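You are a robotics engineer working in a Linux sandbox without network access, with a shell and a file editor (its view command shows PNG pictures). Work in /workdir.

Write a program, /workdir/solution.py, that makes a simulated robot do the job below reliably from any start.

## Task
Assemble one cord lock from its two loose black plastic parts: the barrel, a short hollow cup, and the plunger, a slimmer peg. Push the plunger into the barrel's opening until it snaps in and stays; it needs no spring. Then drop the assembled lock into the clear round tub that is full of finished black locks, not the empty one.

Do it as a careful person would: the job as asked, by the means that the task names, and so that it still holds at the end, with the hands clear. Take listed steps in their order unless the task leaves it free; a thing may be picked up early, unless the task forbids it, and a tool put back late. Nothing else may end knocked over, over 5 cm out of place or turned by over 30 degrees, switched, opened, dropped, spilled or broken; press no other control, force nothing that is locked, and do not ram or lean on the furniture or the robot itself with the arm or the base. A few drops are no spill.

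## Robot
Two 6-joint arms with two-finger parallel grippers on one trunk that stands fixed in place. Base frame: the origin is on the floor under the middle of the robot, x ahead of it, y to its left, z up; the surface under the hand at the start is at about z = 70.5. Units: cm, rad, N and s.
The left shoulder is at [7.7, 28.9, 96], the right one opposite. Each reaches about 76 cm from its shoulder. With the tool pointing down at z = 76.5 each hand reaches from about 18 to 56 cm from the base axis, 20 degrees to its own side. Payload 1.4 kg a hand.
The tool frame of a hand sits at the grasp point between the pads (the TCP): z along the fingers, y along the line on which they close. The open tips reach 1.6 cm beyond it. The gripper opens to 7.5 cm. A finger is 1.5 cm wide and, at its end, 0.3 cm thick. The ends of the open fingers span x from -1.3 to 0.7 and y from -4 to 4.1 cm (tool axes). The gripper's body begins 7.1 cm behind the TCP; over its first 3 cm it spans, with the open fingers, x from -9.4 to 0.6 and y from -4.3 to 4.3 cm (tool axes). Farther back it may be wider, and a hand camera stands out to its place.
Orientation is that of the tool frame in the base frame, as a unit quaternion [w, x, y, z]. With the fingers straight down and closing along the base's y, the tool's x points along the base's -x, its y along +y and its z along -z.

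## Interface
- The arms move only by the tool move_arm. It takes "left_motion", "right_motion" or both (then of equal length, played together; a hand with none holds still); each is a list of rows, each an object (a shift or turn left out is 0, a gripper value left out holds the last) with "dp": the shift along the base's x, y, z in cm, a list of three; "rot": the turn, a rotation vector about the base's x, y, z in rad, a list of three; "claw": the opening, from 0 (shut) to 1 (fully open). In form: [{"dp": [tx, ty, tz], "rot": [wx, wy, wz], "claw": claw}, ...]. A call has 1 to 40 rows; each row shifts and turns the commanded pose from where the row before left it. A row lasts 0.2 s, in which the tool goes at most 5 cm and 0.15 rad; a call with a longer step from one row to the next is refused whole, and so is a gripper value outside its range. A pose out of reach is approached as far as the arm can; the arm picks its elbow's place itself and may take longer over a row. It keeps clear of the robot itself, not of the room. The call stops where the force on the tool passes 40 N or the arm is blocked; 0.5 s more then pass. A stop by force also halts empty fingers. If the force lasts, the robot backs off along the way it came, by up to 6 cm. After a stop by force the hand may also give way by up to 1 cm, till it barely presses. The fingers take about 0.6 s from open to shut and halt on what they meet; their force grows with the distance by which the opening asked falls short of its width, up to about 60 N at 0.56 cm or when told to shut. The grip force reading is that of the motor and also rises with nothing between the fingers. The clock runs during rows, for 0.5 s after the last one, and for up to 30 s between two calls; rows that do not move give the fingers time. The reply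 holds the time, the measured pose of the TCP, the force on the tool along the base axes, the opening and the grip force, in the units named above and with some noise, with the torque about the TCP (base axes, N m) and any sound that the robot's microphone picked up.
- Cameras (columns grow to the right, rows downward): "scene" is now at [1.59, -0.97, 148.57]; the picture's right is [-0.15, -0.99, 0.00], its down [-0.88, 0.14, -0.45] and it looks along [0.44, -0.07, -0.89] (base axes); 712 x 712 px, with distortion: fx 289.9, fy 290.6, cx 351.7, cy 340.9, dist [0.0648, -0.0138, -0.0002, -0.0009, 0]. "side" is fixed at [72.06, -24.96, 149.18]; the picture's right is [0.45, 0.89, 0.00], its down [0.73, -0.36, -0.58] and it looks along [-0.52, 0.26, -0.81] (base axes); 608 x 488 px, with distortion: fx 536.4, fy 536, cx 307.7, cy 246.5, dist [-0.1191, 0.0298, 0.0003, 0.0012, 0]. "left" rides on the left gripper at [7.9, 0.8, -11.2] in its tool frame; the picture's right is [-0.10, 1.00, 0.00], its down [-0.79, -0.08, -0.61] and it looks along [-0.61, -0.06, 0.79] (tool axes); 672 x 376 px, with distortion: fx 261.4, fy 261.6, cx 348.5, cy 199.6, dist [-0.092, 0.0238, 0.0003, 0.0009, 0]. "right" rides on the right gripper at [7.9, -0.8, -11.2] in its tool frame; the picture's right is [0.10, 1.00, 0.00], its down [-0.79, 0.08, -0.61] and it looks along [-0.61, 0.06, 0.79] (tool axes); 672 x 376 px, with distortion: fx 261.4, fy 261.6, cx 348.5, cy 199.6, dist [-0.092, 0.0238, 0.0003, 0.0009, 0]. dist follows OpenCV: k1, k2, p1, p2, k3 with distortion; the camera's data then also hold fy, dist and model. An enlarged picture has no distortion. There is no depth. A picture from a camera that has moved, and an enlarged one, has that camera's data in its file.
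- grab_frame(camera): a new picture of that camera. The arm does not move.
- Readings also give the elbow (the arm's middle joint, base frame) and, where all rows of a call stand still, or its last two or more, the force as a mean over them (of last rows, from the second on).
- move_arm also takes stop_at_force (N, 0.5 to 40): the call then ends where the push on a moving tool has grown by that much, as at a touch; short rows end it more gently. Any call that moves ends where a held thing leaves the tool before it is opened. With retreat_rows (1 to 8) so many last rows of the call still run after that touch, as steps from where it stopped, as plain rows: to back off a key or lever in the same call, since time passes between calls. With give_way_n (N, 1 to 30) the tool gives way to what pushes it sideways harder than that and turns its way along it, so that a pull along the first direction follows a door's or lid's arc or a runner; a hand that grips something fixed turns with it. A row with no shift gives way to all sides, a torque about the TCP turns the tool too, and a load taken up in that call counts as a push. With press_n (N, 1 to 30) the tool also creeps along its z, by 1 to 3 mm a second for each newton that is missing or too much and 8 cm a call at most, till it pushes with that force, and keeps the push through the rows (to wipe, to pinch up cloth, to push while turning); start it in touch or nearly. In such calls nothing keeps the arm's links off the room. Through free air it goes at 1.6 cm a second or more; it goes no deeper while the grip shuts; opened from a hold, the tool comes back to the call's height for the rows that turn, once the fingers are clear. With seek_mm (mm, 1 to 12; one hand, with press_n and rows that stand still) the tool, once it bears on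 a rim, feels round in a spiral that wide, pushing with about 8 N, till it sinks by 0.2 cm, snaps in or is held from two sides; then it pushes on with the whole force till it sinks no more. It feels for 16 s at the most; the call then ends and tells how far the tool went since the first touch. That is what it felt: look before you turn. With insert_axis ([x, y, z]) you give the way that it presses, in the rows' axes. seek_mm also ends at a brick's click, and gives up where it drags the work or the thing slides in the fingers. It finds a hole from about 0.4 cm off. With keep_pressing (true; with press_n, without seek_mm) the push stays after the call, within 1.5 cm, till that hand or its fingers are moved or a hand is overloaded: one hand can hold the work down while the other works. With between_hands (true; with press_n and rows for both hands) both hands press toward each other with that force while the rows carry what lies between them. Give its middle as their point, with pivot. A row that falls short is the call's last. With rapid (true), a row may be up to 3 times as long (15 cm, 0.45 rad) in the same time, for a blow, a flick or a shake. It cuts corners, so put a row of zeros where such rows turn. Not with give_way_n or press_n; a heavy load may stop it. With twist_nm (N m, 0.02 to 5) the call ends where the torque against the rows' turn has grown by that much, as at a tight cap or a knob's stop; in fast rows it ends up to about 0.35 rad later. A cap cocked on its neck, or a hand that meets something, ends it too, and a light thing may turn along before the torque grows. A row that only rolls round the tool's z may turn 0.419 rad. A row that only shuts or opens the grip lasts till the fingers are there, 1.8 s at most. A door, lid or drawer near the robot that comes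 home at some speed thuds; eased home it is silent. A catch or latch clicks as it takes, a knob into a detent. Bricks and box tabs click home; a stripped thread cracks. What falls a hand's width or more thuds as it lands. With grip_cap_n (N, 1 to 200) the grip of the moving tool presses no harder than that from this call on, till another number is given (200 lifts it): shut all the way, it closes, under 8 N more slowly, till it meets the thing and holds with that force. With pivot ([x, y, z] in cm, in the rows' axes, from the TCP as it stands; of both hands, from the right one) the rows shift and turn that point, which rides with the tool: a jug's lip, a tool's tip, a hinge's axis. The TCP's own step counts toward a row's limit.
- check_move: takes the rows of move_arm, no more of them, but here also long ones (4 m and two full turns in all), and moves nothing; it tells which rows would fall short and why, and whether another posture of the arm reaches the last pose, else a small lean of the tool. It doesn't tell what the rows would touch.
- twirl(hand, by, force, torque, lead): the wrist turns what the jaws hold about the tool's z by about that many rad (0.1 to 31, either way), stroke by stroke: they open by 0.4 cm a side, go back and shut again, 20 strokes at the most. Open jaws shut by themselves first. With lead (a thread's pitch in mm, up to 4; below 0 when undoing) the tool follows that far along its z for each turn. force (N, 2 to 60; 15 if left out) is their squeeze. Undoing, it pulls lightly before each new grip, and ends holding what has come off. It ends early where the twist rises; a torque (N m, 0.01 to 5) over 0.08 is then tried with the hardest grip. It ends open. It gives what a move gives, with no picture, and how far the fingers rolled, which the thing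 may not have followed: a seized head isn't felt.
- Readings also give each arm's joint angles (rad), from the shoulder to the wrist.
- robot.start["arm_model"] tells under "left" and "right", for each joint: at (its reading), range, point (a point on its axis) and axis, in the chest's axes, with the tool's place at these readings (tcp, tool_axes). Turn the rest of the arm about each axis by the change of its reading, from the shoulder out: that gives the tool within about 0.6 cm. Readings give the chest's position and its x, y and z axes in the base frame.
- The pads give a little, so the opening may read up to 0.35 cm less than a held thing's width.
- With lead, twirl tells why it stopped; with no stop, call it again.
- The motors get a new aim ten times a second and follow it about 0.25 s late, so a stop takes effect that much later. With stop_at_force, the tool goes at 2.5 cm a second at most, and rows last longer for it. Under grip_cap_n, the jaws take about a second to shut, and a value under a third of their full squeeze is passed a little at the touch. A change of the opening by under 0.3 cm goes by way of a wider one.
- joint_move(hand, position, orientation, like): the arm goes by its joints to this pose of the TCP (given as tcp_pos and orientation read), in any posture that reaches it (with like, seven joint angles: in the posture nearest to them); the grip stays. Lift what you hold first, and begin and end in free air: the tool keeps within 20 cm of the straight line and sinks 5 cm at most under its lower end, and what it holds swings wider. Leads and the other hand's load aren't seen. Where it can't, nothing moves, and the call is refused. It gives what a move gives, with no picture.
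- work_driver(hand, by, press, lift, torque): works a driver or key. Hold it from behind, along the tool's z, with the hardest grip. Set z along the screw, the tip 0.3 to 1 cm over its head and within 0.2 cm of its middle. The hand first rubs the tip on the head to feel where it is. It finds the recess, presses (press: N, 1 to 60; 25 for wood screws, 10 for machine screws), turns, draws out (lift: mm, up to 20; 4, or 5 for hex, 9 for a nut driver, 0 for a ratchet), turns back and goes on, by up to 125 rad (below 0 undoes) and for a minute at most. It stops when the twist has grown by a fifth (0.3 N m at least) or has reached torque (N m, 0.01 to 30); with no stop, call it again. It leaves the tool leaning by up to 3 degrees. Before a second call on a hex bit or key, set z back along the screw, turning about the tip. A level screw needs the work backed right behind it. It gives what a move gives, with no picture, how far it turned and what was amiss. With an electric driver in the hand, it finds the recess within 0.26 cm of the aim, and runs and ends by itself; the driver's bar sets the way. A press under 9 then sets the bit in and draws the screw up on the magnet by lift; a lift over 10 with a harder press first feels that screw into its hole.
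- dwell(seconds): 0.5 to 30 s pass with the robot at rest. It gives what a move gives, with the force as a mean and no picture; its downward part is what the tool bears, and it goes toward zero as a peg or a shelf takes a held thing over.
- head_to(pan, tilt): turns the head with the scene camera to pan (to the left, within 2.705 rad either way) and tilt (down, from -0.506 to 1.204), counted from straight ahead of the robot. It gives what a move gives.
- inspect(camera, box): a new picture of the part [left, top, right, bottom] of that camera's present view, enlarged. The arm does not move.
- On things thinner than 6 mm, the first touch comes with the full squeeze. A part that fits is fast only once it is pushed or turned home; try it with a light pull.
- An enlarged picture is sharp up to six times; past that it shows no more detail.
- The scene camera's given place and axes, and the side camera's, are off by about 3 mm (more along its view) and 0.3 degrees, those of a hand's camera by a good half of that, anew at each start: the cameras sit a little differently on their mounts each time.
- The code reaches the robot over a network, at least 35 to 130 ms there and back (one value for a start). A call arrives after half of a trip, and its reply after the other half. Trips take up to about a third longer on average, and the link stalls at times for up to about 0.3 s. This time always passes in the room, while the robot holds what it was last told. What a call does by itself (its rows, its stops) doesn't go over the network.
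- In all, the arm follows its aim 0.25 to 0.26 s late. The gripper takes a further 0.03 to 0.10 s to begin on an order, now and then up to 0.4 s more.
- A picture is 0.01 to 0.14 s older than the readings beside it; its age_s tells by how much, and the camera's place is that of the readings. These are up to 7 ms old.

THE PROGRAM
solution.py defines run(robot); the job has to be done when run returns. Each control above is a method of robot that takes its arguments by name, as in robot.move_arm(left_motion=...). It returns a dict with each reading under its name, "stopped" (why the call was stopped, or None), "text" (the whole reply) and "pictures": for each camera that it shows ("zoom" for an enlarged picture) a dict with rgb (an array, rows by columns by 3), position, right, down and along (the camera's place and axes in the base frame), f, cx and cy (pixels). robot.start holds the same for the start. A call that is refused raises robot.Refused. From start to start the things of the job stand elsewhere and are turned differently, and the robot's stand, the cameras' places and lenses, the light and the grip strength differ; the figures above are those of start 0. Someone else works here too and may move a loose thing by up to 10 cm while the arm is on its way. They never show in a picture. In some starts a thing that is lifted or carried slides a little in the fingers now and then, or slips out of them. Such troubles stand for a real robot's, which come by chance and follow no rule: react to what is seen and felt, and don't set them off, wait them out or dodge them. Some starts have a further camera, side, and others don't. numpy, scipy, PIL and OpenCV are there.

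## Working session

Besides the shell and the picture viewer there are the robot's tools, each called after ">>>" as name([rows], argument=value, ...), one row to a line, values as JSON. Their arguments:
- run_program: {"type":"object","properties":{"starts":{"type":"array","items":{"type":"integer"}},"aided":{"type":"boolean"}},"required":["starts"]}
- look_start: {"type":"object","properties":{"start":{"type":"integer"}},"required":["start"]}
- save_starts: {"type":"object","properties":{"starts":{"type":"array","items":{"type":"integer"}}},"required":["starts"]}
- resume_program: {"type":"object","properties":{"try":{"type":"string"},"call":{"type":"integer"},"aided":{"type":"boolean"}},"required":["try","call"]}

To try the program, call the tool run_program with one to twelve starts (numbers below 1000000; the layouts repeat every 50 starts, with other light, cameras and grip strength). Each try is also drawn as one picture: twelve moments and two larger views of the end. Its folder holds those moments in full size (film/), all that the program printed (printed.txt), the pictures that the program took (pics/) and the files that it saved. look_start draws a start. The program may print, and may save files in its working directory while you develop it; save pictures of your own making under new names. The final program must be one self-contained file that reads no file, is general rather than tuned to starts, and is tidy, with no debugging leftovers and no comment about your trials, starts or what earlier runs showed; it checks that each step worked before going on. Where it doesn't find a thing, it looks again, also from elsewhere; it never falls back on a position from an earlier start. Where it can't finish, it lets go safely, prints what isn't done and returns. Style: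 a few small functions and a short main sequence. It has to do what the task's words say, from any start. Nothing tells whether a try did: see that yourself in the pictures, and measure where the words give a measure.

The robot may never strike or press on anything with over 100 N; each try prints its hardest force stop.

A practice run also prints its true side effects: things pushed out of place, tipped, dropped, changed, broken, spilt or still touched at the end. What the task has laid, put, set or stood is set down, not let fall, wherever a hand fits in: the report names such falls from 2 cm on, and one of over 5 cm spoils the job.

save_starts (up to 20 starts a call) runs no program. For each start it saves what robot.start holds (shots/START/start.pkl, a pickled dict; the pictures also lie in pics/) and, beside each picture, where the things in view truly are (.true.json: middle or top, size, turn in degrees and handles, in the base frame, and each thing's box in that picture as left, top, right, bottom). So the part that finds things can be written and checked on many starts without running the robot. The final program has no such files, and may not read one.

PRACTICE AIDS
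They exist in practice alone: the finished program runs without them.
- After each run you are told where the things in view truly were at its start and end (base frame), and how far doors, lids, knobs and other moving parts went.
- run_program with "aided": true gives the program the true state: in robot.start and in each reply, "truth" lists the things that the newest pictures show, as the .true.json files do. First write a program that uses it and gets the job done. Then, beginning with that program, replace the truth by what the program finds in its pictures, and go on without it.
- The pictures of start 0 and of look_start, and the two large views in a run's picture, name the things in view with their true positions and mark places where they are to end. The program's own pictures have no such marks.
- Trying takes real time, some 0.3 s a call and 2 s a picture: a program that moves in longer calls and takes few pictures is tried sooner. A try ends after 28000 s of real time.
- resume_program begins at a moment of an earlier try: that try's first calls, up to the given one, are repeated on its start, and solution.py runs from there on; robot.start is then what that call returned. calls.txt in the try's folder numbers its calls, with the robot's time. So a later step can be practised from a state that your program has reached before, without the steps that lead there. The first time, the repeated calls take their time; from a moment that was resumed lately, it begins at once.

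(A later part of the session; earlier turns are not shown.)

```bash
cd /workdir && sed -n 420,1060p main.py
```

```text
    def solve(self, tcp, axes, margin=0.0):
        """The joint angles for a pose, or None if it is out of reach."""
        angles = self.zero
        for _ in range(40):
            at, rot, jacobian = self.forward(angles)
            error = np.r_[tcp - at, 20 * rotvec(axes @ rot.T)]
            if np.linalg.norm(error) < 1e-3:
                return angles
            jacobian[3:] *= 20
            step = np.linalg.solve(jacobian.T @ jacobian + 0.05 * np.eye(6), jacobian.T @ error)
            angles = angles + step * min(1, 0.4 / np.abs(step).max())
            angles = np.clip(angles, self.range[:, 0] + margin, self.range[:, 1] - margin)
        return None

    def move(self, *poses, claw=None, step=3.0, wait=1):
        """Sends the tool along straight lines through the poses (place, axes)."""
        rows = []
        for tcp, axes in poses:
            shift, spin = tcp - self.aim[0], rotvec(axes @ self.aim[1].T)
            count = int(max(np.linalg.norm(shift) / step, np.linalg.norm(spin) / min(0.12, 0.2 * step))) + 1
            rows += [{"dp": (shift / count).tolist(), "rot": (spin / count).tolist()} for _ in range(count)]
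            self.aim = tcp, axes
        rows += [{"dp": [0, 0, 0]} for _ in range(wait)]
        if claw is not None:
            rows[0]["claw"] = claw
        for first in range(0, len(rows), 40):
            self.reply = self.robot.move_arm(**{f"{self.side}_motion": rows[first:first + 40]})
            CALLS[0] += 1  #dbg
            heard = self.reply.get("heard") or ""
            self.locked = (self.locked or "snap" in heard) and "pop" not in heard
            if heard: print("HEARD" if heard != "snap" else "heard", heard, self.reply["time_s"])  #dbg
            if self.reply["stopped"] or "out of reach" in self.reply["text"]:
                print("stop", first, len(rows), self.aim[0], self.pose()[0], self.read("joint angles"), self.reply["text"][:500])  #dbg
                self.aim = self.pose()
                raise Setback(f"the arm stopped: {self.reply['stopped'] or 'out of reach'}")
        if self.held and self.read("gripper_width") < 0.4:
            self.held = None
            raise Setback("the fingers are empty")

    def rise(self, height, **options):
        tcp, axes = self.aim
        self.move((np.r_[tcp[:2], self.pose()[0][2] + height], axes), **options)

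    def lower(self, tcp, axes):
        """Comes down on a pose from above, so that the joints' friction leaves the same lag as the time before."""
        self.move((tcp - self.lag + 2.5 * UP, axes), (tcp - self.lag + 2.2 * UP, axes), step=1.5, wait=0)
        self.move((tcp - self.lag, axes), step=0.7)
        self.lag = self.lag + 0.8 * (self.pose()[0] - tcp)

    def angles(self, pose=None):
        """The joint angles of a pose, or of the commanded one."""
        angles = self.solve(*(pose or self.aim))
        if angles is None:
            raise Setback("the hand is at the end of its reach")
        return angles

    def strokes(self, point):
        """How a point in tool axes moves for each rad that the shoulder, the wrist's pitch or its yaw turns alone."""
        _, axes, jacobian = self.forward(self.angles())
        return (jacobian[:3] + np.cross(jacobian[3:].T, axes @ point).T)[:, FINE]

    def nudge(self, point, shift, tolerance):
        """Shifts a point in tool axes a little. Shoulder and pitch creep on until they have done their shares."""
        strokes = self.strokes(point)
        levers = np.linalg.norm(strokes, axis=0)
        angles, start = self.angles(), self.pose()[0]
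        wanted = np.linalg.solve(strokes / levers, shift)
        steps, spent = np.array([0, 0, 0.7 * abs(wanted[2])]), np.zeros(3)
        while True:
            done = np.linalg.solve(self.strokes(np.zeros(3)), self.pose()[0] - start) * levers
            left = (np.sign(wanted) * (wanted - done))[:2]
            steps[:2] = np.maximum(0.5 * left, CREEP) * (left > tolerance) * ((spent - np.abs(wanted))[:2] < PLAY)
            if not steps.any():
                return
            angles[FINE] += np.sign(wanted) * steps / levers
            self.move(self.forward(angles)[:2], step=0.4, wait=0)
            steps, spent = np.zeros(3), spent + steps

    def look(self, points, zoom):
        """An enlarged picture round some points, with the tool's pose and with the fingers marked as hidden."""
        tcp, axes = self.pose()
        lens = self.lens.changed(eye=tcp + axes @ self.mount[0], axes=axes @ self.mount[1])
        view = enlarge(self.robot, self.side, lens, points, zoom)
        axes = view.axes @ self.mount[1].T
        view.tool = view.eye - axes @ self.mount[0], axes
        gap = self.read("gripper_width") / 2
        finger = np.array([[x, gap + y, z] for x, y, z in [
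            (.05, -.1, .12), (.05, .45, .12), (-1.3, -.1, .12), (-1.3, .45, .12),
            (.1, -.1, -6), (.1, 2.2, -6), (-6, -.1, -6), (-6, 2.2, -6)]])
        view.hidden = view.mask([view.tool[0] + (self.tip + finger * [1, side, 1]) @ axes.T for side in (1, -1)])
        return view


def fingertip_ray(view, corner):
    """The direction in which the camera sees the end of the finger that should lie at this corner."""
    left, top = np.int32(view.project(corner)) - [40, 30]
    patch = view.light[top:top + 70, left:left + 80]
    dark = patch < (np.percentile(patch, 3) + np.percentile(patch, 70)) / 2
    labels = cv2.connectedComponents(dark.astype(np.uint8))[1]
    finger = labels == np.bincount(labels[-1], dark[-1]).argmax()
    end = np.flatnonzero(finger.any(1))[0]
    return unit(view.ray(np.array([left + np.nonzero(finger[end:end + 7])[1].mean(), top + end - 0.5])))


def find_fingertips(arm):
    """Measures, over bare table, where the open fingers' corners lie as the hand's camera sees them."""
    for place in ([36, 38], [42, 44], [38, 30]):
        arm.move((np.r_[place, TABLE + 16], attitude(0, 0.2)), claw=1.0, step=4, wait=2)
        view = arm.look(arm.pose()[0] + arm.pose()[1] @ FINGERTIP, 3.5)
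        tcp, axes = view.tool
        rows, sides = [], []
        for side in (1, -1):
            corner = tcp + axes @ (FINGERTIP + [0, side * (arm.read("gripper_width") / 2 + 0.16), 0])
            ray = fingertip_ray(view, corner)
            rows.extend(np.eye(3) - np.outer(ray, ray))
            sides.extend(rows[-3:] @ (view.eye - corner))
        shift = np.linalg.lstsq(rows, sides, rcond=None)[0]
        print("tip", axes.T @ shift, np.abs(rows @ shift - sides).max())  #dbg
        if np.linalg.norm(shift) < 1.2 and np.abs(rows @ shift - sides).max() < 0.03:
            arm.tip = FINGERTIP + axes.T @ shift
            return


# ---------------------------------------------------------------- getting about

def stance(arm, spot, tubs, choices, roll=0):
    """Tool axes for the first (heading, tilt) that lets the hand work at a spot, clear of tubs and trunk; or None."""
    for yaw, tilt in choices:
        axes, ahead = attitude(yaw, tilt) @ arm.skew @ turn([0, 0, roll]), heading(yaw)
        places = spot - axes @ arm.tip + [0.9 * ahead, -ahead, 3.5 * UP - 4 * axes[:, 2], 8 * UP]
        clear = all(apart(tub, spot - back * ahead) > TUB_RADIUS + 3.5 for tub in tubs for back in (8, 12, 16))
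        clear = clear and (places + axes @ arm.mount[0])[:, 0].min() > TRUNK
        if clear and all(arm.solve(place, axes, margin=0.08) is not None for place in places):
            return axes
    return None


def facing(arm, spot, tubs, tilts, roll=0):
    """A stance with the first of these tilts that will do, and as near the arm's favoured swerve as may be."""
    swerves = sorted((0, .3, -.3, .6, -.6, .9, -.9), key=lambda swerve: abs(swerve - arm.swerve))
    return stance(arm, spot, tubs, [(arm.bearing(spot) + swerve, tilt) for tilt in tilts for swerve in swerves], roll)


def travel(arm, tcp, axes, tubs, **options):
    """Goes to a pose on a way that curves round the shoulder and passes over the tubs in between."""
    here, rot = arm.aim[0] - arm.shoulder, arm.aim[1]
    sweep = (arm.bearing(tcp) - arm.bearing(arm.aim[0])) * UP
    shift, spin = turn(-sweep) @ (tcp - arm.shoulder) - here, rotvec(turn(-sweep) @ axes @ rot.T)
    way = [(arm.shoulder + turn(k * sweep) @ (here + k * shift), turn(k * sweep) @ turn(k * spin) @ rot)
           for k in np.linspace(0, 1, 7)]
    hand = [place - back * tool[:, 2] for place, tool in way for back in (0, 8, 16)]
    if any(apart(point, tub) < TUB_RADIUS + 5 for point in hand for tub in tubs):
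        way = [(np.maximum(place, [-np.inf, -np.inf, TABLE + TUB_RIM + 6.5]), tool) for place, tool in way]
    arm.move(*[pose for pose in way if arm.solve(*pose) is not None], (tcp, axes), **options)


def park(arm, scene):
    """Takes the hand out of the head camera's view; with a part in it, it stays low over bare table."""
    if arm.held:
        axes = attitude(0, TILTS[0])
        travel(arm, scene.bare + 5 * UP - axes @ arm.tip, axes, scene.tubs)
    else:
        side = np.sign(arm.shoulder[1])
        travel(arm, np.array([22, 50 * side, TABLE + 28]), attitude(0.9 * side, 0.1), scene.tubs, step=4)


def survey(arm, scene, lookout=None):
    """Finds the tubs and the loose parts with the head camera, or else with the hand's camera from a lookout."""
    park(arm, scene)
    view = head_view(arm.robot, WORKPLACE, 800)
    scene.tubs, scene.full = find_tubs(view)
    if not arm.held:
        scene.bare = find_bare_place(view, arm.shoulder)
    if lookout:
        travel(arm, np.r_[lookout, TABLE + 20], attitude(0, 0.15), scene.tubs)
        view = arm.look(np.r_[lookout, TABLE], zoom=1)
        view = view.without(arm.held.placed(*view.tool)) if arm.held else view
        scene.full = scene.full or find_tubs(view)[1]
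    scene.wide, scene.slim = find_spots(view, scene.tubs, arm.shoulder)


def glimpse(arm, guesses, wanted=SHAPES):
    """Searches the hand camera's wider view for a part, and once more without it if it is not of a wanted shape."""
    view = arm.look(guesses[0].at(LENGTH / 2), zoom=3)
    view = view.without(arm.held.placed(*view.tool)) if arm.held else view
    keep(view, guesses)  #dbg
    guesses = guesses + [guess._replace(foot=guess.foot + 2.5 * unit(guess.foot - view.eye)) for guess in guesses]
    part = measure(view, guesses, slack=3.5)
    return measure(view.without(part), guesses, slack=3.5) if part and part.shape not in wanted else part


def find_part(arm, scene, shapes, spots, tilts):
    """Takes the hand to one spot after another until what its camera sees there is most like one of these shapes."""
    for spot in spots[:3]:
        axes = facing(arm, spot, scene.tubs, tilts)
        if axes is None:
            continue
        hover = spot + (3.5 if arm.held else 2) * UP - axes @ (arm.tip + [0, 0, 4])
        travel(arm, hover, axes, scene.tubs, claw=None if arm.held else 1.0)
        part = glimpse(arm, [guess for shape in SHAPES for guess in resting(shape, spot)], shapes)
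        if part and part.shape in shapes and abs(part.lowest() - TABLE) < 2.5:
            scene.height = part.lowest()
            return part
    raise NotFound(f"no {shapes[0].name} is to be seen within reach")


# ---------------------------------------------------------------- gripping and letting go

def grip(arm, scene, part, axes, height, inset=(0, 0, 0)):
    """Grips a part and lifts it. Its axis, at this height, comes to lie by inset from the fingers' corner."""
    if axes is None:
        raise Setback(f"the {part.shape.name} is out of reach")
    point = arm.tip + inset
    travel(arm, part.at(height) + 3.5 * UP - axes @ point, axes, [], claw=0.5 if part.shape is LOCK else 0.33)
    part = glimpse(arm, [part])
    if part:
        arm.lower(part.at(height) + 1.2 * UP - axes @ point, axes)
    for _ in range(25):
        view = part and arm.look(part.at(LENGTH / 2), zoom=5.5)
        part = part and measure(view, [part], slack=1.2, least=0.58)
        if part is None:
            raise Setback("the part has gone from under the fingers")
        miss = part.at(height) - view.tool[0] - view.tool[1] @ point
        print("grip miss", miss, "calls", CALLS[0])  #dbg
        if np.hypot(*miss[:2]) < 0.13 and abs(miss[2]) < 0.1:
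            arm.held, scene.height = part.relative(*view.tool), part.lowest()
            arm.move(claw=0, wait=6)
            arm.rise(3.5, step=1)
            return
        arm.nudge(point, miss, np.array([0.06, 0.06]))
    raise Setback("the fingers do not come to rest at the part")


def check_grip(arm, view=None):
    """Measures anew how the plunger sits in the fingers."""
    view = view or arm.look(arm.held.placed(*arm.pose()).at(LENGTH / 2), zoom=5.5)
    plunger = arm.held.placed(*view.tool)
    axes = [turn(angle * view.tool[1][:, 1]) @ plunger.axis for angle in (-0.6, -0.3, 0.3, 0.6)]
    turned = [Part(PLUNGER, plunger.at(1.3) - 1.3 * axis, axis) for axis in axes]
    plunger = measure(view, [plunger], slack=0.8) or measure(view, turned, slack=0.8)
    if plunger is None or plunger.shape is not PLUNGER:
        raise BadGrip("the plunger is not where it should be in the fingers")
    arm.held = plunger.relative(*view.tool)
    print(" held", arm.held.foot, arm.held.axis, "width", arm.read("gripper_width"), "h %.2f" % ((arm.tip - arm.held.foot) @ arm.held.axis))  #dbg
    if (arm.tip - arm.held.foot) @ arm.held.axis < LOWEST_GRIP:
        raise BadGrip("the plunger sits too deep in the fingers")


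def upright_tilt(arm):
    """The tool's tilt at which the held part is upright."""
    return np.arctan2(-arm.held.axis[0], -arm.held.axis[2])


def resting_tilt(arm):
    """The tool's tilt at which the held part will stand, if the grip allows it, or else lie."""
    tilts = (upright_tilt(arm) + np.array([0, LYING, -LYING]) + np.pi) % (2 * np.pi) - np.pi
    beyond = np.abs(tilts - np.clip(tilts, *TILT_RANGE))
    if beyond[0] < 0.15:
        return np.clip(tilts[0], *TILT_RANGE)
    return np.clip(tilts[1 + beyond[1:].argmin()], TILT_RANGE[0], 0.85)


def touch_down(arm):
    """Lowers the hand until the table stops it, and takes the push off again."""
    heights = []
    while len(heights) < 8 or heights[-5] - heights[-1] > 0.2:
        if len(heights) > 30:
            raise Setback("there is no table under the hand")
        arm.move((arm.aim[0] - 0.25 * UP, arm.aim[1]), wait=0)
        heights.append(arm.pose()[0][2])
    print("touch", np.round(heights, 2), arm.aim[0])  #dbg
    arm.move((arm.aim[0] + 0.7 * UP, arm.aim[1]))


def let_go(arm):
    """Opens the fingers a little, draws them back, and then opens them all the way."""
    arm.held = None
    arm.move(claw=arm.read("gripper_width") / 7.5 + 0.25, wait=5)
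    arm.move((arm.aim[0] - 3.5 * arm.aim[1][:, 2] + 2 * UP, arm.aim[1]), step=1)
    arm.move(claw=1.0, wait=4)


def set_down(arm, scene):
    """Sets the held part on bare table, with its tip as far outward as may be."""
    spot, tilt = scene.bare + UP, resting_tilt(arm)
    yaws = sorted(np.arange(-2, 2.1, 0.2),
                  key=lambda yaw: (attitude(yaw, tilt) @ arm.held.axis)[0] + 0.3 * abs(yaw - 0.1))
    axes = stance(arm, spot, scene.tubs, [(yaw, tilt) for yaw in yaws])
    print("Set down", tilt, spot, axes is not None and axes[:, 2])  #dbg
    if axes is None:
        raise Setback("there is no room to set the part down")
    park(arm, scene)
    travel(arm, spot + 4.5 * UP - axes @ arm.tip, axes, scene.tubs)
    touch_down(arm)
    shot(arm, arm.tip)  #dbg
    let_go(arm)


def along(arm, scene, part, tilts):
    """A stance with the fingers closing across a lying part, best with its tip pointing away from the hand."""
    yaw = np.arctan2(-part.axis[1], -part.axis[0])
    turns = [flip + askew for askew in (0, .25, -.25, .5, -.5, .8, -.8, 1.2, -1.2) for flip in (0, np.pi)]
    return stance(arm, part.at(LENGTH / 2), scene.tubs, [(yaw + by, tilt) for by in turns for tilt in tilts])


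# ---------------------------------------------------------------- the steps

def take_plunger(arm, scene):
    """Grips the standing plunger by its head, with a tilt that also reaches the barrel; sets a fallen one up first."""
    plunger = find_part(arm, scene, [PLUNGER, LOCK], scene.slim + scene.wide, TILTS[4:] + TILTS[:4])
    if plunger.slant() > 2.5:
        grip(arm, scene, plunger, facing(arm, plunger.foot, scene.tubs, TILTS[5:]), 0.4, inset=BY_THE_END)
        raise BadGrip("the plunger stands on its head")
    if plunger.slant() > 0.6:
        grip(arm, scene, plunger, along(arm, scene, plunger, (0.8, 0.55, 0.3, 0.9)), 1.3, inset=BY_THE_END)
        raise BadGrip("the plunger has fallen over")
    axes = arm.pose()[1]
    arm.skew = axes.T @ swing(UP, plunger.axis) @ axes
    tilts = [tilt for tilt in TILTS
             if all(facing(arm, spot, scene.tubs, [tilt - 0.15]) is not None for spot in scene.wide[:1])]
    grip(arm, scene, plunger, facing(arm, plunger.at(GRIP_HEIGHT), scene.tubs, tilts or TILTS[::-1]), GRIP_HEIGHT)
    arm.held = arm.held._replace(shape=PLUNGER)
    check_grip(arm)


def take_lock(arm, scene):
    """Picks a lock that has slipped from the fingers up by its barrel."""
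    lock = find_part(arm, scene, [LOCK], scene.wide + scene.slim, TILTS)
    grip(arm, scene, lock, along(arm, scene, lock, TILTS[::2]), SEAT - LENGTH / 2, inset=BY_THE_BALL)


def take_barrel(arm, scene):
    """Picks a fallen barrel up, in place of the plunger, so that it can be stood on its foot."""
    set_down(arm, scene)
    survey(arm, scene)
    barrel = find_part(arm, scene, [BARREL], scene.wide + scene.slim, TILTS)
    if barrel.slant() < 0.6:
        raise Setback("the barrel stands after all")
    grip(arm, scene, barrel, along(arm, scene, barrel, (0.8, 0.55, 0.3, 0.9)), LENGTH / 2, inset=BY_THE_BALL)


def carrying(arm, point, axes):
    """The tool's pose that puts the held plunger's tip at a point."""
    return point - axes @ arm.held.foot, axes


def sight_barrel(arm, barrel, slack):
    """Measures the barrel past the held plunger: (barrel or None, view)."""
    view = arm.look([barrel.at(-0.3), arm.held.placed(*arm.pose()).at(LENGTH + 0.5)], zoom=5)
    return measure(view.without(arm.held.placed(*view.tool)), [barrel], slack), view


def sight_depth(arm, barrel, slack=1.2):
    """Looks how deep the held plunger is in the barrel, 0 if it is not in it: (depth, barrel or None)."""
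    barrel, view = sight_barrel(arm, barrel, slack)
    if barrel is None:
        return 0, None
    share, plunger = fit(view.without(barrel), arm.held.placed(*view.tool), sway=0.03)
    axis, sight = unit(barrel.axis + plunger.axis), unit(plunger.foot - view.eye)
    gap = plunger.at(LENGTH) - barrel.at(LENGTH / 2)
    height, far, aside = np.linalg.solve(np.transpose([axis, sight, unit(np.cross(sight, axis))]), gap)
    draw('d', view.without(barrel), plunger)  #dbg
    print("depth %.3f far %.3f aside %.3f share %.2f" % (1.5 * LENGTH - height, far, aside, share), "angle %.1f" % np.degrees(np.arccos(barrel.axis @ plunger.axis)), plunger.relative(*view.tool).at(LENGTH) - arm.held.at(LENGTH))  #dbg
    in_line = share > 0.3 and -0.8 < far < 0.45 and abs(aside) < 0.15
    return 1.5 * LENGTH - height if in_line else 0, barrel


def leaned(arm, barrel, axes):
    """Tool axes in which the plunger leans outward from the barrel's axis, as far as the table and the wrist allow."""
    upright = swing(axes @ arm.held.axis, barrel.axis) @ axes
    for lean in np.linspace(np.clip(TILT_RANGE[1] - upright_tilt(arm), 0, LEAN), 0, 4):
        axes = turn(-lean * upright[:, 1]) @ upright
        if arm.solve(*carrying(arm, barrel.at(LENGTH), axes), margin=0.08) is not None:
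            print("lean", lean)  #dbg
            return axes
    raise BadGrip("the barrel is out of reach with this grip")


def line_up(arm, barrel, axes, offset):
    """Brings the plunger's tip onto the arc on which the wrist's pitch alone takes it into the bore.

    Gives the barrel, the arc's direction and the distance along it. The aim lies by offset beyond the bore's middle.
    """
    outward = unit(np.cross(axes[:, 1], barrel.axis))
    arm.lower(*carrying(arm, barrel.at(LENGTH + 1.3) + 0.8 * outward, axes))
    for _ in range(40):
        barrel, view = sight_barrel(arm, barrel, slack=1.2)
        if barrel is None:
            raise Setback("the barrel has gone from under the plunger")
        check_grip(arm, view.without(barrel))
        way = unit(arm.strokes(arm.held.foot)[:, 1])
        side = unit(np.cross(way, UP))
        miss = barrel.at(LENGTH) + offset * outward - arm.held.placed(*view.tool).foot
        ahead = miss @ barrel.axis / (way @ barrel.axis)
        rest = miss - ahead * way
        print("entry ahead %.3f radial %.3f side %.3f" % (ahead, rest @ outward, rest @ side), "calls", CALLS[0], arm.held.foot)  #dbg
        in_line = ahead < 0.7 and abs(rest @ outward) < 0.1
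        if in_line and abs(rest @ side) < 0.04:
            return barrel, way, ahead
        shift = rest @ side * side if in_line else miss - max(0.5, 0.4 * ahead) * way
        arm.nudge(arm.held.foot, shift, np.array([0.07, 0.15]))
    raise Setback("the plunger does not come to rest over the bore")


def enter(arm, barrel, axes, offset):
    """Swings the leaning plunger's tip into the bore. Gives the barrel, or None if the tip has missed."""
    barrel, way, ahead = line_up(arm, barrel, leaned(arm, barrel, axes), offset)
    for stroke in (ahead - 0.45 / way[2], 0.3, 0.3):
        arm.nudge(arm.held.foot, stroke * way, np.array([np.inf, 0.05]))
        depth, barrel = sight_depth(arm, barrel)
        if not 0 < depth < ENTERED:
            break
    return barrel if depth >= ENTERED else None


def pushing(arm, pose, force):
    """The aim at which the plunger's tip pushes with this force: each joint is set ahead by what it will give."""
    angles = arm.angles(pose)
    _, axes, jacobian = arm.forward(angles)
    return arm.forward(angles + jacobian.T @ np.r_[force, np.cross(axes @ arm.held.foot, force)] / STIFFNESS)[:2]


def straighten(arm, up):
    """Sets the plunger upright in the bore under a light push. Gives the pose without the push."""
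    spin = rotvec(swing(arm.pose()[1] @ arm.held.axis, up))
    foot, shares = arm.held.placed(*arm.aim).foot, np.linspace(0.2, 1, 5)
    poses = [carrying(arm, foot - 0.1 * share * up, turn(share * spin) @ arm.aim[1]) for share in shares]
    arm.move(*[pushing(arm, pose, -min(3, 6 * share) * up) for pose, share in zip(poses, shares)], step=0.25)
    return poses[-1]


def press(arm, pose, up, most):
    """Pushes the plunger down, harder and harder until the snap is heard, and eases off again."""
    force = 3
    while force < most and not arm.locked:
        force += 1
        arm.move(pushing(arm, pose, -force * up), step=0.5, wait=0)
    print("pressed", force, arm.read("wrist_force"), arm.locked)  #dbg
    arm.move(pushing(arm, pose, -force / 2 * up), pose, step=1.5, wait=0)


def snap_in(arm, barrel):
    """Presses the entered plunger home, again if it springs back."""
    up = barrel.axis
    pose = straighten(arm, up)
    for most in (11, 14, 18):
        press(arm, pose, up, most)
        if arm.locked:
            return
        depth, barrel = sight_depth(arm, barrel)
        if depth < ENTERED - 0.1:
            return


def holds_lock(arm):
    """Whether the barrel hangs on the lifted plunger."""
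    barrel = Part(BARREL, arm.held.at(SEAT - LENGTH), arm.held.axis).placed(*arm.pose())
    return sight_depth(arm, barrel, slack=0.5)[0] > SEAT - 0.1


def assemble(arm, scene):
    """Puts the held plunger into the barrel, snaps it in and lifts the lock."""
    check_grip(arm)
    barrel = find_part(arm, scene, [BARREL], scene.wide + scene.slim, (np.clip(upright_tilt(arm), 0.4, 0.95),) + TILTS)
    if barrel.slant() > 0.6:
        take_barrel(arm, scene)
        raise BadGrip("the barrel has fallen over")
    for offset in (0.06, 0.06, -0.1, 0.2, -0.2, 0.3):
        axes = facing(arm, barrel.at(LENGTH / 2), scene.tubs, [upright_tilt(arm)])
        if axes is None or not 0.35 < upright_tilt(arm) < TILT_RANGE[1] + 0.03:
            raise BadGrip("the barrel is out of reach with this grip")
        entered = enter(arm, barrel, axes, offset)
        if entered:
            scene.height = entered.lowest()
            snap_in(arm, entered)
        arm.rise(4, step=0.7)
        arm.locked = holds_lock(arm)
        if arm.locked:
            return
        print("MISS", offset)  #dbg
        check_grip(arm)
        barrel = glimpse(arm, [entered or barrel])
        if barrel is None:
            raise NotFound("the barrel does not stand where it was")
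    raise BadGrip("the plunger does not snap in")


def over_locks(arm, spot):
    """Whether the hand's camera sees a black heap all round this spot."""
    view = arm.look(spot, zoom=1)
    places, colours, known = chart(view, TUB_FILL)
    dark = colours[..., 0] < 0.6 * np.percentile(colours[known, 0], 70)
    print("heap", dark[known & (apart(places, spot) < 2.5)].mean(), (known & (apart(places, spot) < 2.5)).sum(), np.percentile(colours[known & (apart(places, spot) < 2.5), 0], [50, 90]), np.percentile(colours[known, 0], 70))  #dbg
    return dark[known & (apart(places, spot) < 2.5)].mean() > 0.7


def let_settle(robot, tub):
    """Waits until the head camera sees nothing move in the tub."""
    after = head_view(robot, tub - 2 * UP, 1700)
    for _ in range(20):
        robot.dwell(seconds=15)
        before, after = after, head_view(robot, tub - 2 * UP, 1700)
        print("Settle %.2f" % np.abs(cv2.GaussianBlur(after.light - before.light, (0, 0), 2.5)).max())  #dbg
        if np.abs(cv2.GaussianBlur(after.light - before.light, (0, 0), 2.5)).max() < 0.8:
            return


def deliver(arm, scene):
    """Carries the lock over the tub of finished locks, lowers it to just above them and lets go."""
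    if not scene.full:
        raise NotFound("the tub of finished locks is not to be seen")
    tub, ball = scene.full[0], arm.held.at(SEAT - LENGTH / 2)
    spot = tub - 2 * heading(arm.bearing(tub))
    axes = facing(arm, spot, [], (0.4, 0.5) + TILTS, ROLL)
    if axes is None:
        raise Setback("the tub is out of reach")
    travel(arm, spot + 4 * UP - axes @ ball, axes, scene.tubs)
    if not over_locks(arm, spot):
        raise Setback("the tub is not under the hand")
    arm.lower(np.r_[spot[:2], scene.height + TUB_FILL + 2.2] - axes @ ball, axes)
    print("release", arm.pose()[0] + arm.pose()[1] @ ball, scene.height)  #dbg
    shot(arm, ball)  #dbg
    if not arm.locked:
        raise Setback("the barrel has come off")
    let_go(arm)
    park(arm, scene)
    let_settle(arm.robot, tub)


def attempt(arm, scene, lookout):
    """Does what is left of the job."""
    survey(arm, scene, lookout)
    try:
        if not arm.held:
            (take_lock if arm.locked else take_plunger)(arm, scene)
        elif arm.held.shape is PLUNGER:
            arm.locked = holds_lock(arm)
        if not arm.locked:
            assemble(arm, scene)
    except BadGrip:
        arm.rise(2, step=1)
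        set_down(arm, scene)
        raise
    deliver(arm, scene)
    survey(arm, scene)
    if scene.wide:
        raise Setback("the lock has not stayed in the tub")


def give_up(arm, scene):
    """Lets go safely and says what is not done."""
    with suppress(Setback):
        if arm.held:
            set_down(arm, scene)
        park(arm, scene)
    print("Not done:", "the lock is not known to be in the tub." if arm.locked else "no lock is assembled.")


def run(robot):
    arm, scene, searches = Arm(robot, "left"), Scene(), 0
    robot.head_to(pan=0, tilt=1.05)
    with suppress(Setback):
        park(Arm(robot, "right"), scene)
    with suppress(Setback):
        find_fingertips(arm)
    for swerve in SWERVES:
        arm.swerve = swerve
        try:
            attempt(arm, scene, LOOKOUTS[searches % len(LOOKOUTS)])
            print("Done: the lock is in the tub of finished locks.")
            return
        except (Setback, robot.Refused) as setback:
            print(f"Trying again: {setback}.")
            searches = searches + 1 if isinstance(setback, NotFound) else 0
            with suppress(Setback):
                arm.rise(3, step=1)
    give_up(arm, scene)
```

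```bash
cd /workdir && for f in main_v4.py main_v5.py main_v6.py main_v7.py; do echo == $f; grep -n -A16 "^def snap_in" $f; done; cat dbg2.py; ls runs | tail -20; cat runs/065_start96/log.txt | head -80
```

```text
== main_v4.py
810:def snap_in(arm, barrel):
811-    """Presses the entered plunger home, again if it springs back."""
812-    up = barrel.axis
813-    pose = straighten(arm, up)
814-    for most in (11, 14, 18):
815-        depth, barrel = sight_depth(arm, barrel)
816-        if depth < ENTERED:
817-            return
818-        press(arm, pose, up, most)
819-        if arm.locked:
820-            return
821-
822-
823-def holds_lock(arm):
824-    """Whether the barrel hangs on the lifted plunger."""
825-    barrel = Part(BARREL, arm.held.at(SEAT - LENGTH), arm.held.axis).placed(*arm.pose())
826-    return sight_depth(arm, barrel, slack=0.5)[0] > SEAT - 0.1
== main_v5.py
826:def snap_in(arm, barrel):
827-    """Presses the entered plunger home, again if it springs back."""
828-    up = barrel.axis
829-    pose = straighten(arm, up)
830-    for most in (11, 14, 18):
831-        depth, barrel = sight_depth(arm, barrel)
832-        if depth < ENTERED:
833-            return
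834-        press(arm, pose, up, most)
835-        if arm.locked:
836-            return
837-
838-
839-def holds_lock(arm):
840-    """Whether the barrel hangs on the lifted plunger."""
841-    barrel = Part(BARREL, arm.held.at(SEAT - LENGTH), arm.held.axis).placed(*arm.pose())
842-    return sight_depth(arm, barrel, slack=0.5)[0] > SEAT - 0.1
== main_v6.py
841:def snap_in(arm, barrel):
842-    """Presses the entered plunger home, again if it springs back."""
843-    up = barrel.axis
844-    pose = straighten(arm, up)
845-    for most in (11, 14, 18):
846-        depth, barrel = sight_depth(arm, barrel)
847-        if depth < ENTERED:
848-            return
849-        press(arm, pose, up, most)
850-        if arm.locked:
851-            return
852-
853-
854-def holds_lock(arm):
855-    """Whether the barrel hangs on the lifted plunger."""
856-    barrel = Part(BARREL, arm.held.at(SEAT - LENGTH), arm.held.axis).placed(*arm.pose())
857-    return sight_depth(arm, barrel, slack=0.5)[0] > SEAT - 0.1
== main_v7.py
853:def snap_in(arm, barrel):
854-    """Presses the entered plunger home, again if it springs back."""
855-    up = barrel.axis
856-    pose = straighten(arm, up)
857-    for most in (11, 14, 18):
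858-        press(arm, pose, up, most)
859-        if arm.locked:
860-            return
861-        depth, barrel = sight_depth(arm, barrel)
862-        if depth < ENTERED - 0.1:
863-            return
864-
865-
866-def holds_lock(arm):
867-    """Whether the barrel hangs on the lifted plunger."""
868-    barrel = Part(BARREL, arm.held.at(SEAT - LENGTH), arm.held.axis).placed(*arm.pose())
869-    return sight_depth(arm, barrel, slack=0.5)[0] > SEAT - 0.1


np.set_printoptions(precision=2,suppress=True,linewidth=200)
_n=[0]
def draw(tag,view,*parts):
    im=(255*(view.rgb[...,::-1]/255.)**.6).astype(np.uint8).copy()
    e=view.hidden-cv2.erode(view.hidden,np.ones((3,3))); im[e>0]=im[e>0]//2+np.uint8([120,0,0])
    for part in parts:
        for pr in part.shape.solids+([part.shape.bore] if part.shape.bore else []):
            for x,y in np.round(view.project(outline(view,part.points(pr))[0][::2])).astype(int):
                if 0<=y<im.shape[0] and 0<=x<im.shape[1]: im[y,x]=(0,255,0)
    _n[0]+=1; cv2.imwrite('d%03d_%s.jpg'%(_n[0],tag),im,[1,88])
def note(view,fits,scores):
    sc,part=max(scores or fits,key=lambda f:f[0],default=(0,None))
    share=[s for s,p in fits if p is part]
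    draw('m',view,*([part] if part else []))
    other=[s for s,p in scores if p.shape is not part.shape or p.axis@part.axis<.85]
    print(' m%d'%_n[0],'%.2f'%(share[0] if share else 0),*((part.shape.name,part.foot,np.degrees(part.axis).round(1)) if part else ()),'score %.3f'%sc,'margin %.3f'%(sc-max(other)) if other else '')
def shot(arm,p):
    t,a=arm.pose(); draw('s',arm.look(t+a@p,2))
CALLS=[0]
import builtins
_log=open('log.txt','w')
def print(*a,**k):
    builtins.print(*a,file=_log,flush=True)
    if a and str(a[0])[:1].isupper(): builtins.print(*a)

import pickle
def keep(view,guesses):
    if len(guesses)>1: pickle.dump((view.__dict__,guesses[0].at(.75)),open('k%03d.pkl'%(_n[0]+1),'wb'))
064_start40
064_start41
064_start42
064_start43
064_start44
064_start45
064_start46
064_start47
064_start48
064_start49
065_start143
065_start146
065_start193
065_start243
065_start43
065_start91
065_start93
065_start96
066_start96
067_start96
tip [ 0.38  0.18 -0.07] 0.0019162236414652645
spot [58.95 -0.45 71.25] core -1.41 flank -0.40 around 0.00
spot [61.05 13.95 71.25] core -1.61 flank -1.31 around -0.75
 m1 1.00 plunger [59.9  -1.06 71.03] [-0.9  0.1 57.3] score 1.144 margin 0.170
 m2 0.92 plunger [59.71 -1.09 70.76] [-1.2 -0.  57.3] score 1.104 
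 m3 0.82 plunger [59.48 -1.   70.96] [-2.8  0.7 57.2] score 1.107 
grip miss [-0.46  0.18 -1.52] calls 7
 m4 0.81 plunger [59.44 -0.99 70.95] [-3.   0.9 57.2] score 1.091 
grip miss [-0.07 -0.01  0.02] calls 10
 m5 0.99 plunger [58.89 -0.66 73.25] [-1.2 -0.1 57.3] score 1.129 
 held [1.48 0.16 2.33] [-0.53 -0.01 -0.85] width 0.94 h 0.96
 m6 1.00 plunger [58.9  -0.66 73.25] [-1.3 -0.1 57.3] score 1.129 
 held [1.48 0.16 2.33] [-0.53 -0.01 -0.85] width 0.94 h 0.96
 m7 0.26 barrel [58.5  -0.84 70.04] [-45.3 -21.5  27.7] score 0.263 
 m8 1.00 barrel [62.52 14.31 70.42] [-1.8  0.3 57.3] score 1.089 margin 0.109
lean 0.3
 m9 0.94 barrel [61.81 14.47 70.92] [-2.4  0.2 57.2] score 1.003 
 m10 1.00 plunger [63.08 13.95 73.21] [-18.1   5.3  54.1] score 1.155 
 held [1.47 0.14 2.34] [-0.53 -0.   -0.85] width 0.94 h 0.96
entry ahead 1.240 radial -0.394 side 0.154 calls 16 [1.47 0.14 2.34]
 m11 0.86 barrel [61.54 14.49 71.08] [-2.6  0.5 57.2] score 1.048 
 m12 1.00 plunger [61.99 14.33 72.63] [-15.5   4.2  55. ] score 1.154 
 held [1.49 0.15 2.31] [-0.53 -0.   -0.85] width 0.94 h 0.95
entry ahead 0.051 radial -0.445 side 0.031 calls 29 [1.49 0.15 2.31]
 m13 0.90 barrel [61.63 14.51 71.23] [-2.9  0.3 57.2] score 1.037 
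 m14 1.00 plunger [61.96 14.37 73.04] [-15.1   4.5  55.1] score 1.153 
 held [1.48 0.15 2.31] [-0.53  0.   -0.85] width 0.94 h 0.95
entry ahead 0.554 radial 0.082 side 0.032 calls 32 [1.48 0.15 2.31]
 m15 0.94 barrel [61.04 14.72 71.07] [-3.2  0.2 57.2] score 1.066 
depth 0.477 far -0.341 aside 0.040 share 0.95 angle 9.7 [ 0.03  0.   -0.04]
pressed 11 [ 0.5 -0.1  7.3] False
 m17 0.45 barrel [61.59 15.73 71.46] [-2.9  0.8 57.2] score 0.449 
 m18 0.00 score 0.000 
MISS 0.06
 m19 0.95 plunger [60.8  14.86 74.56] [-3.1  0.1 57.2] score 1.112 
 held [1.49 0.14 2.3 ] [-0.53  0.   -0.85] width 0.92 h 0.95
 m20 0.75 barrel [61.6  14.57 71.05] [-3.1  0.5 57.2] score 0.896 
lean 0.3
 m21 0.73 barrel [61.48 14.7  71.15] [-3.8  0.1 57.2] score 0.973 
 m22 1.00 plunger [62.14 14.38 73.88] [-19.2   4.6  53.8] score 1.157 
 held [1.46 0.14 2.35] [-0.53 -0.   -0.84] width 0.92 h 0.97
entry ahead 1.995 radial 0.771 side 0.108 calls 48 [1.46 0.14 2.35]
 m23 0.65 barrel [61.34 14.7  71.03] [-4.2 -0.1 57.1] score 0.649 
Trying again: the barrel has gone from under the plunger.
spot [60.75 14.7  71.25] core -1.61 flank -1.29 around -0.68
spot [62.25 15.   71.25] core -1.20 flank -0.92 around -0.72
spot [42.45 29.85 71.25] core -1.56 flank -1.39 around -1.19
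 m24 0.00 score 0.000 
 m25 1.00 plunger [40.64 28.16 74.52] [-2.1 -0.2 57.3] score 1.169 
 held [1.48 0.15 2.32] [-0.53 -0.   -0.85] width 0.92 h 0.96
 m26 0.91 barrel [62.96 14.14 70.76] [-47.4  16.1  27.9] score 1.036 margin 0.035
Set down 0.5612394224008304 [40.65 28.5  71.5 ] [ 0.54  0.   -0.84]
touch [77.38 77.42 77.23 76.99 76.81 76.59 76.35 76.12 75.89 75.64 75.49 75.18 74.87 74.72 74.44 74.19 73.96 73.71 73.43 73.27 73.26 73.22 73.22 73.24] [40.6  28.31 71.79]
spot [41.55 27.9  71.25] core -1.42 flank -0.69 around -0.07
spot [60.75 14.7  71.25] core -1.56 flank -1.30 around -0.72
spot [62.25 15.   71.25] core -1.23 flank -0.90 around -0.69
 m28 0.98 plunger [42.3  28.21 70.45] [-0.3 -0.7 57.3] score 1.098 margin 0.074
 m29 0.49 barrel [43.48 28.64 67.99] [ 0.6  0.4 57.3] score 0.491 
 m30 1.00 barrel [60.96 14.94 71.41] [ 42.1 -27.4  27.6] score 1.015 margin 0.004
 m31 1.00 barrel [61.24 15.06 71.3 ] [ 42.9 -25.9  27.8] score 1.033 
 m32 0.85 barrel [61.01 15.06 71.35] [ 43.6 -23.9  28.4] score 1.030 
grip miss [ 0.13  0.06 -1.05] calls 90
 m33 0.82 barrel [61.03 15.06 71.37] [ 42.9 -25.8  27.9] score 1.026 
grip miss [ 0.01  0.01 -0.08] calls 93
Set down 0.40912171278120946 [48.75 33.75 71.5 ] [-0.1   0.4  -0.91]
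touch [78.26 78.11 77.95 77.62 77.34 77.05 76.84 76.55 76.38 76.1  75.88 75.61 75.33 75.12 74.82 74.59 74.37 74.05 73.83 73.61 73.24 73.12 72.78 72.62 72.57 72.54 72.53 72.5 ] [48.88 34.01 70.78]
Trying again: the barrel has fallen over.
spot [48.45 33.   71.25] core -1.59 flank -1.19 around -0.12
spot [41.55 27.9  71.25] core -1.40 flank -0.69 around -0.06
 m35 0.99 plunger [42.25 28.26 70.72] [-0.8 -0.6 57.3] score 1.130 margin 0.170
 m36 0.96 plunger [42.14 28.34 70.45] [-1.  -1.  57.3] score 1.078 
 m37 0.85 plunger [41.88 28.36 70.59] [-2.4 -1.9 57.2] score 1.043 
grip miss [-0.49  0.04 -1.22] calls 136
 m38 0.80 plunger [41.84 28.33 70.59] [-2.6 -0.7 57.2] score 1.085 
grip miss [-0.18 -0.   -0.04] calls 142
 m39 0.79 plunger [41.78 28.29 70.57] [-2.5 -0.7 57.2] score 1.086 
grip miss [ 0.11 -0.02  0.1 ] calls 146
 m40 0.78 plunger [41.87 28.26 70.62] [-2.7 -0.7 57.2] score 1.087 
grip miss [ 0.07 -0.03  0.07] calls 152
 m41 1.00 plunger [41.63 28.32 74.  ] [-2.1 -1.  57.2] score 1.169 
```

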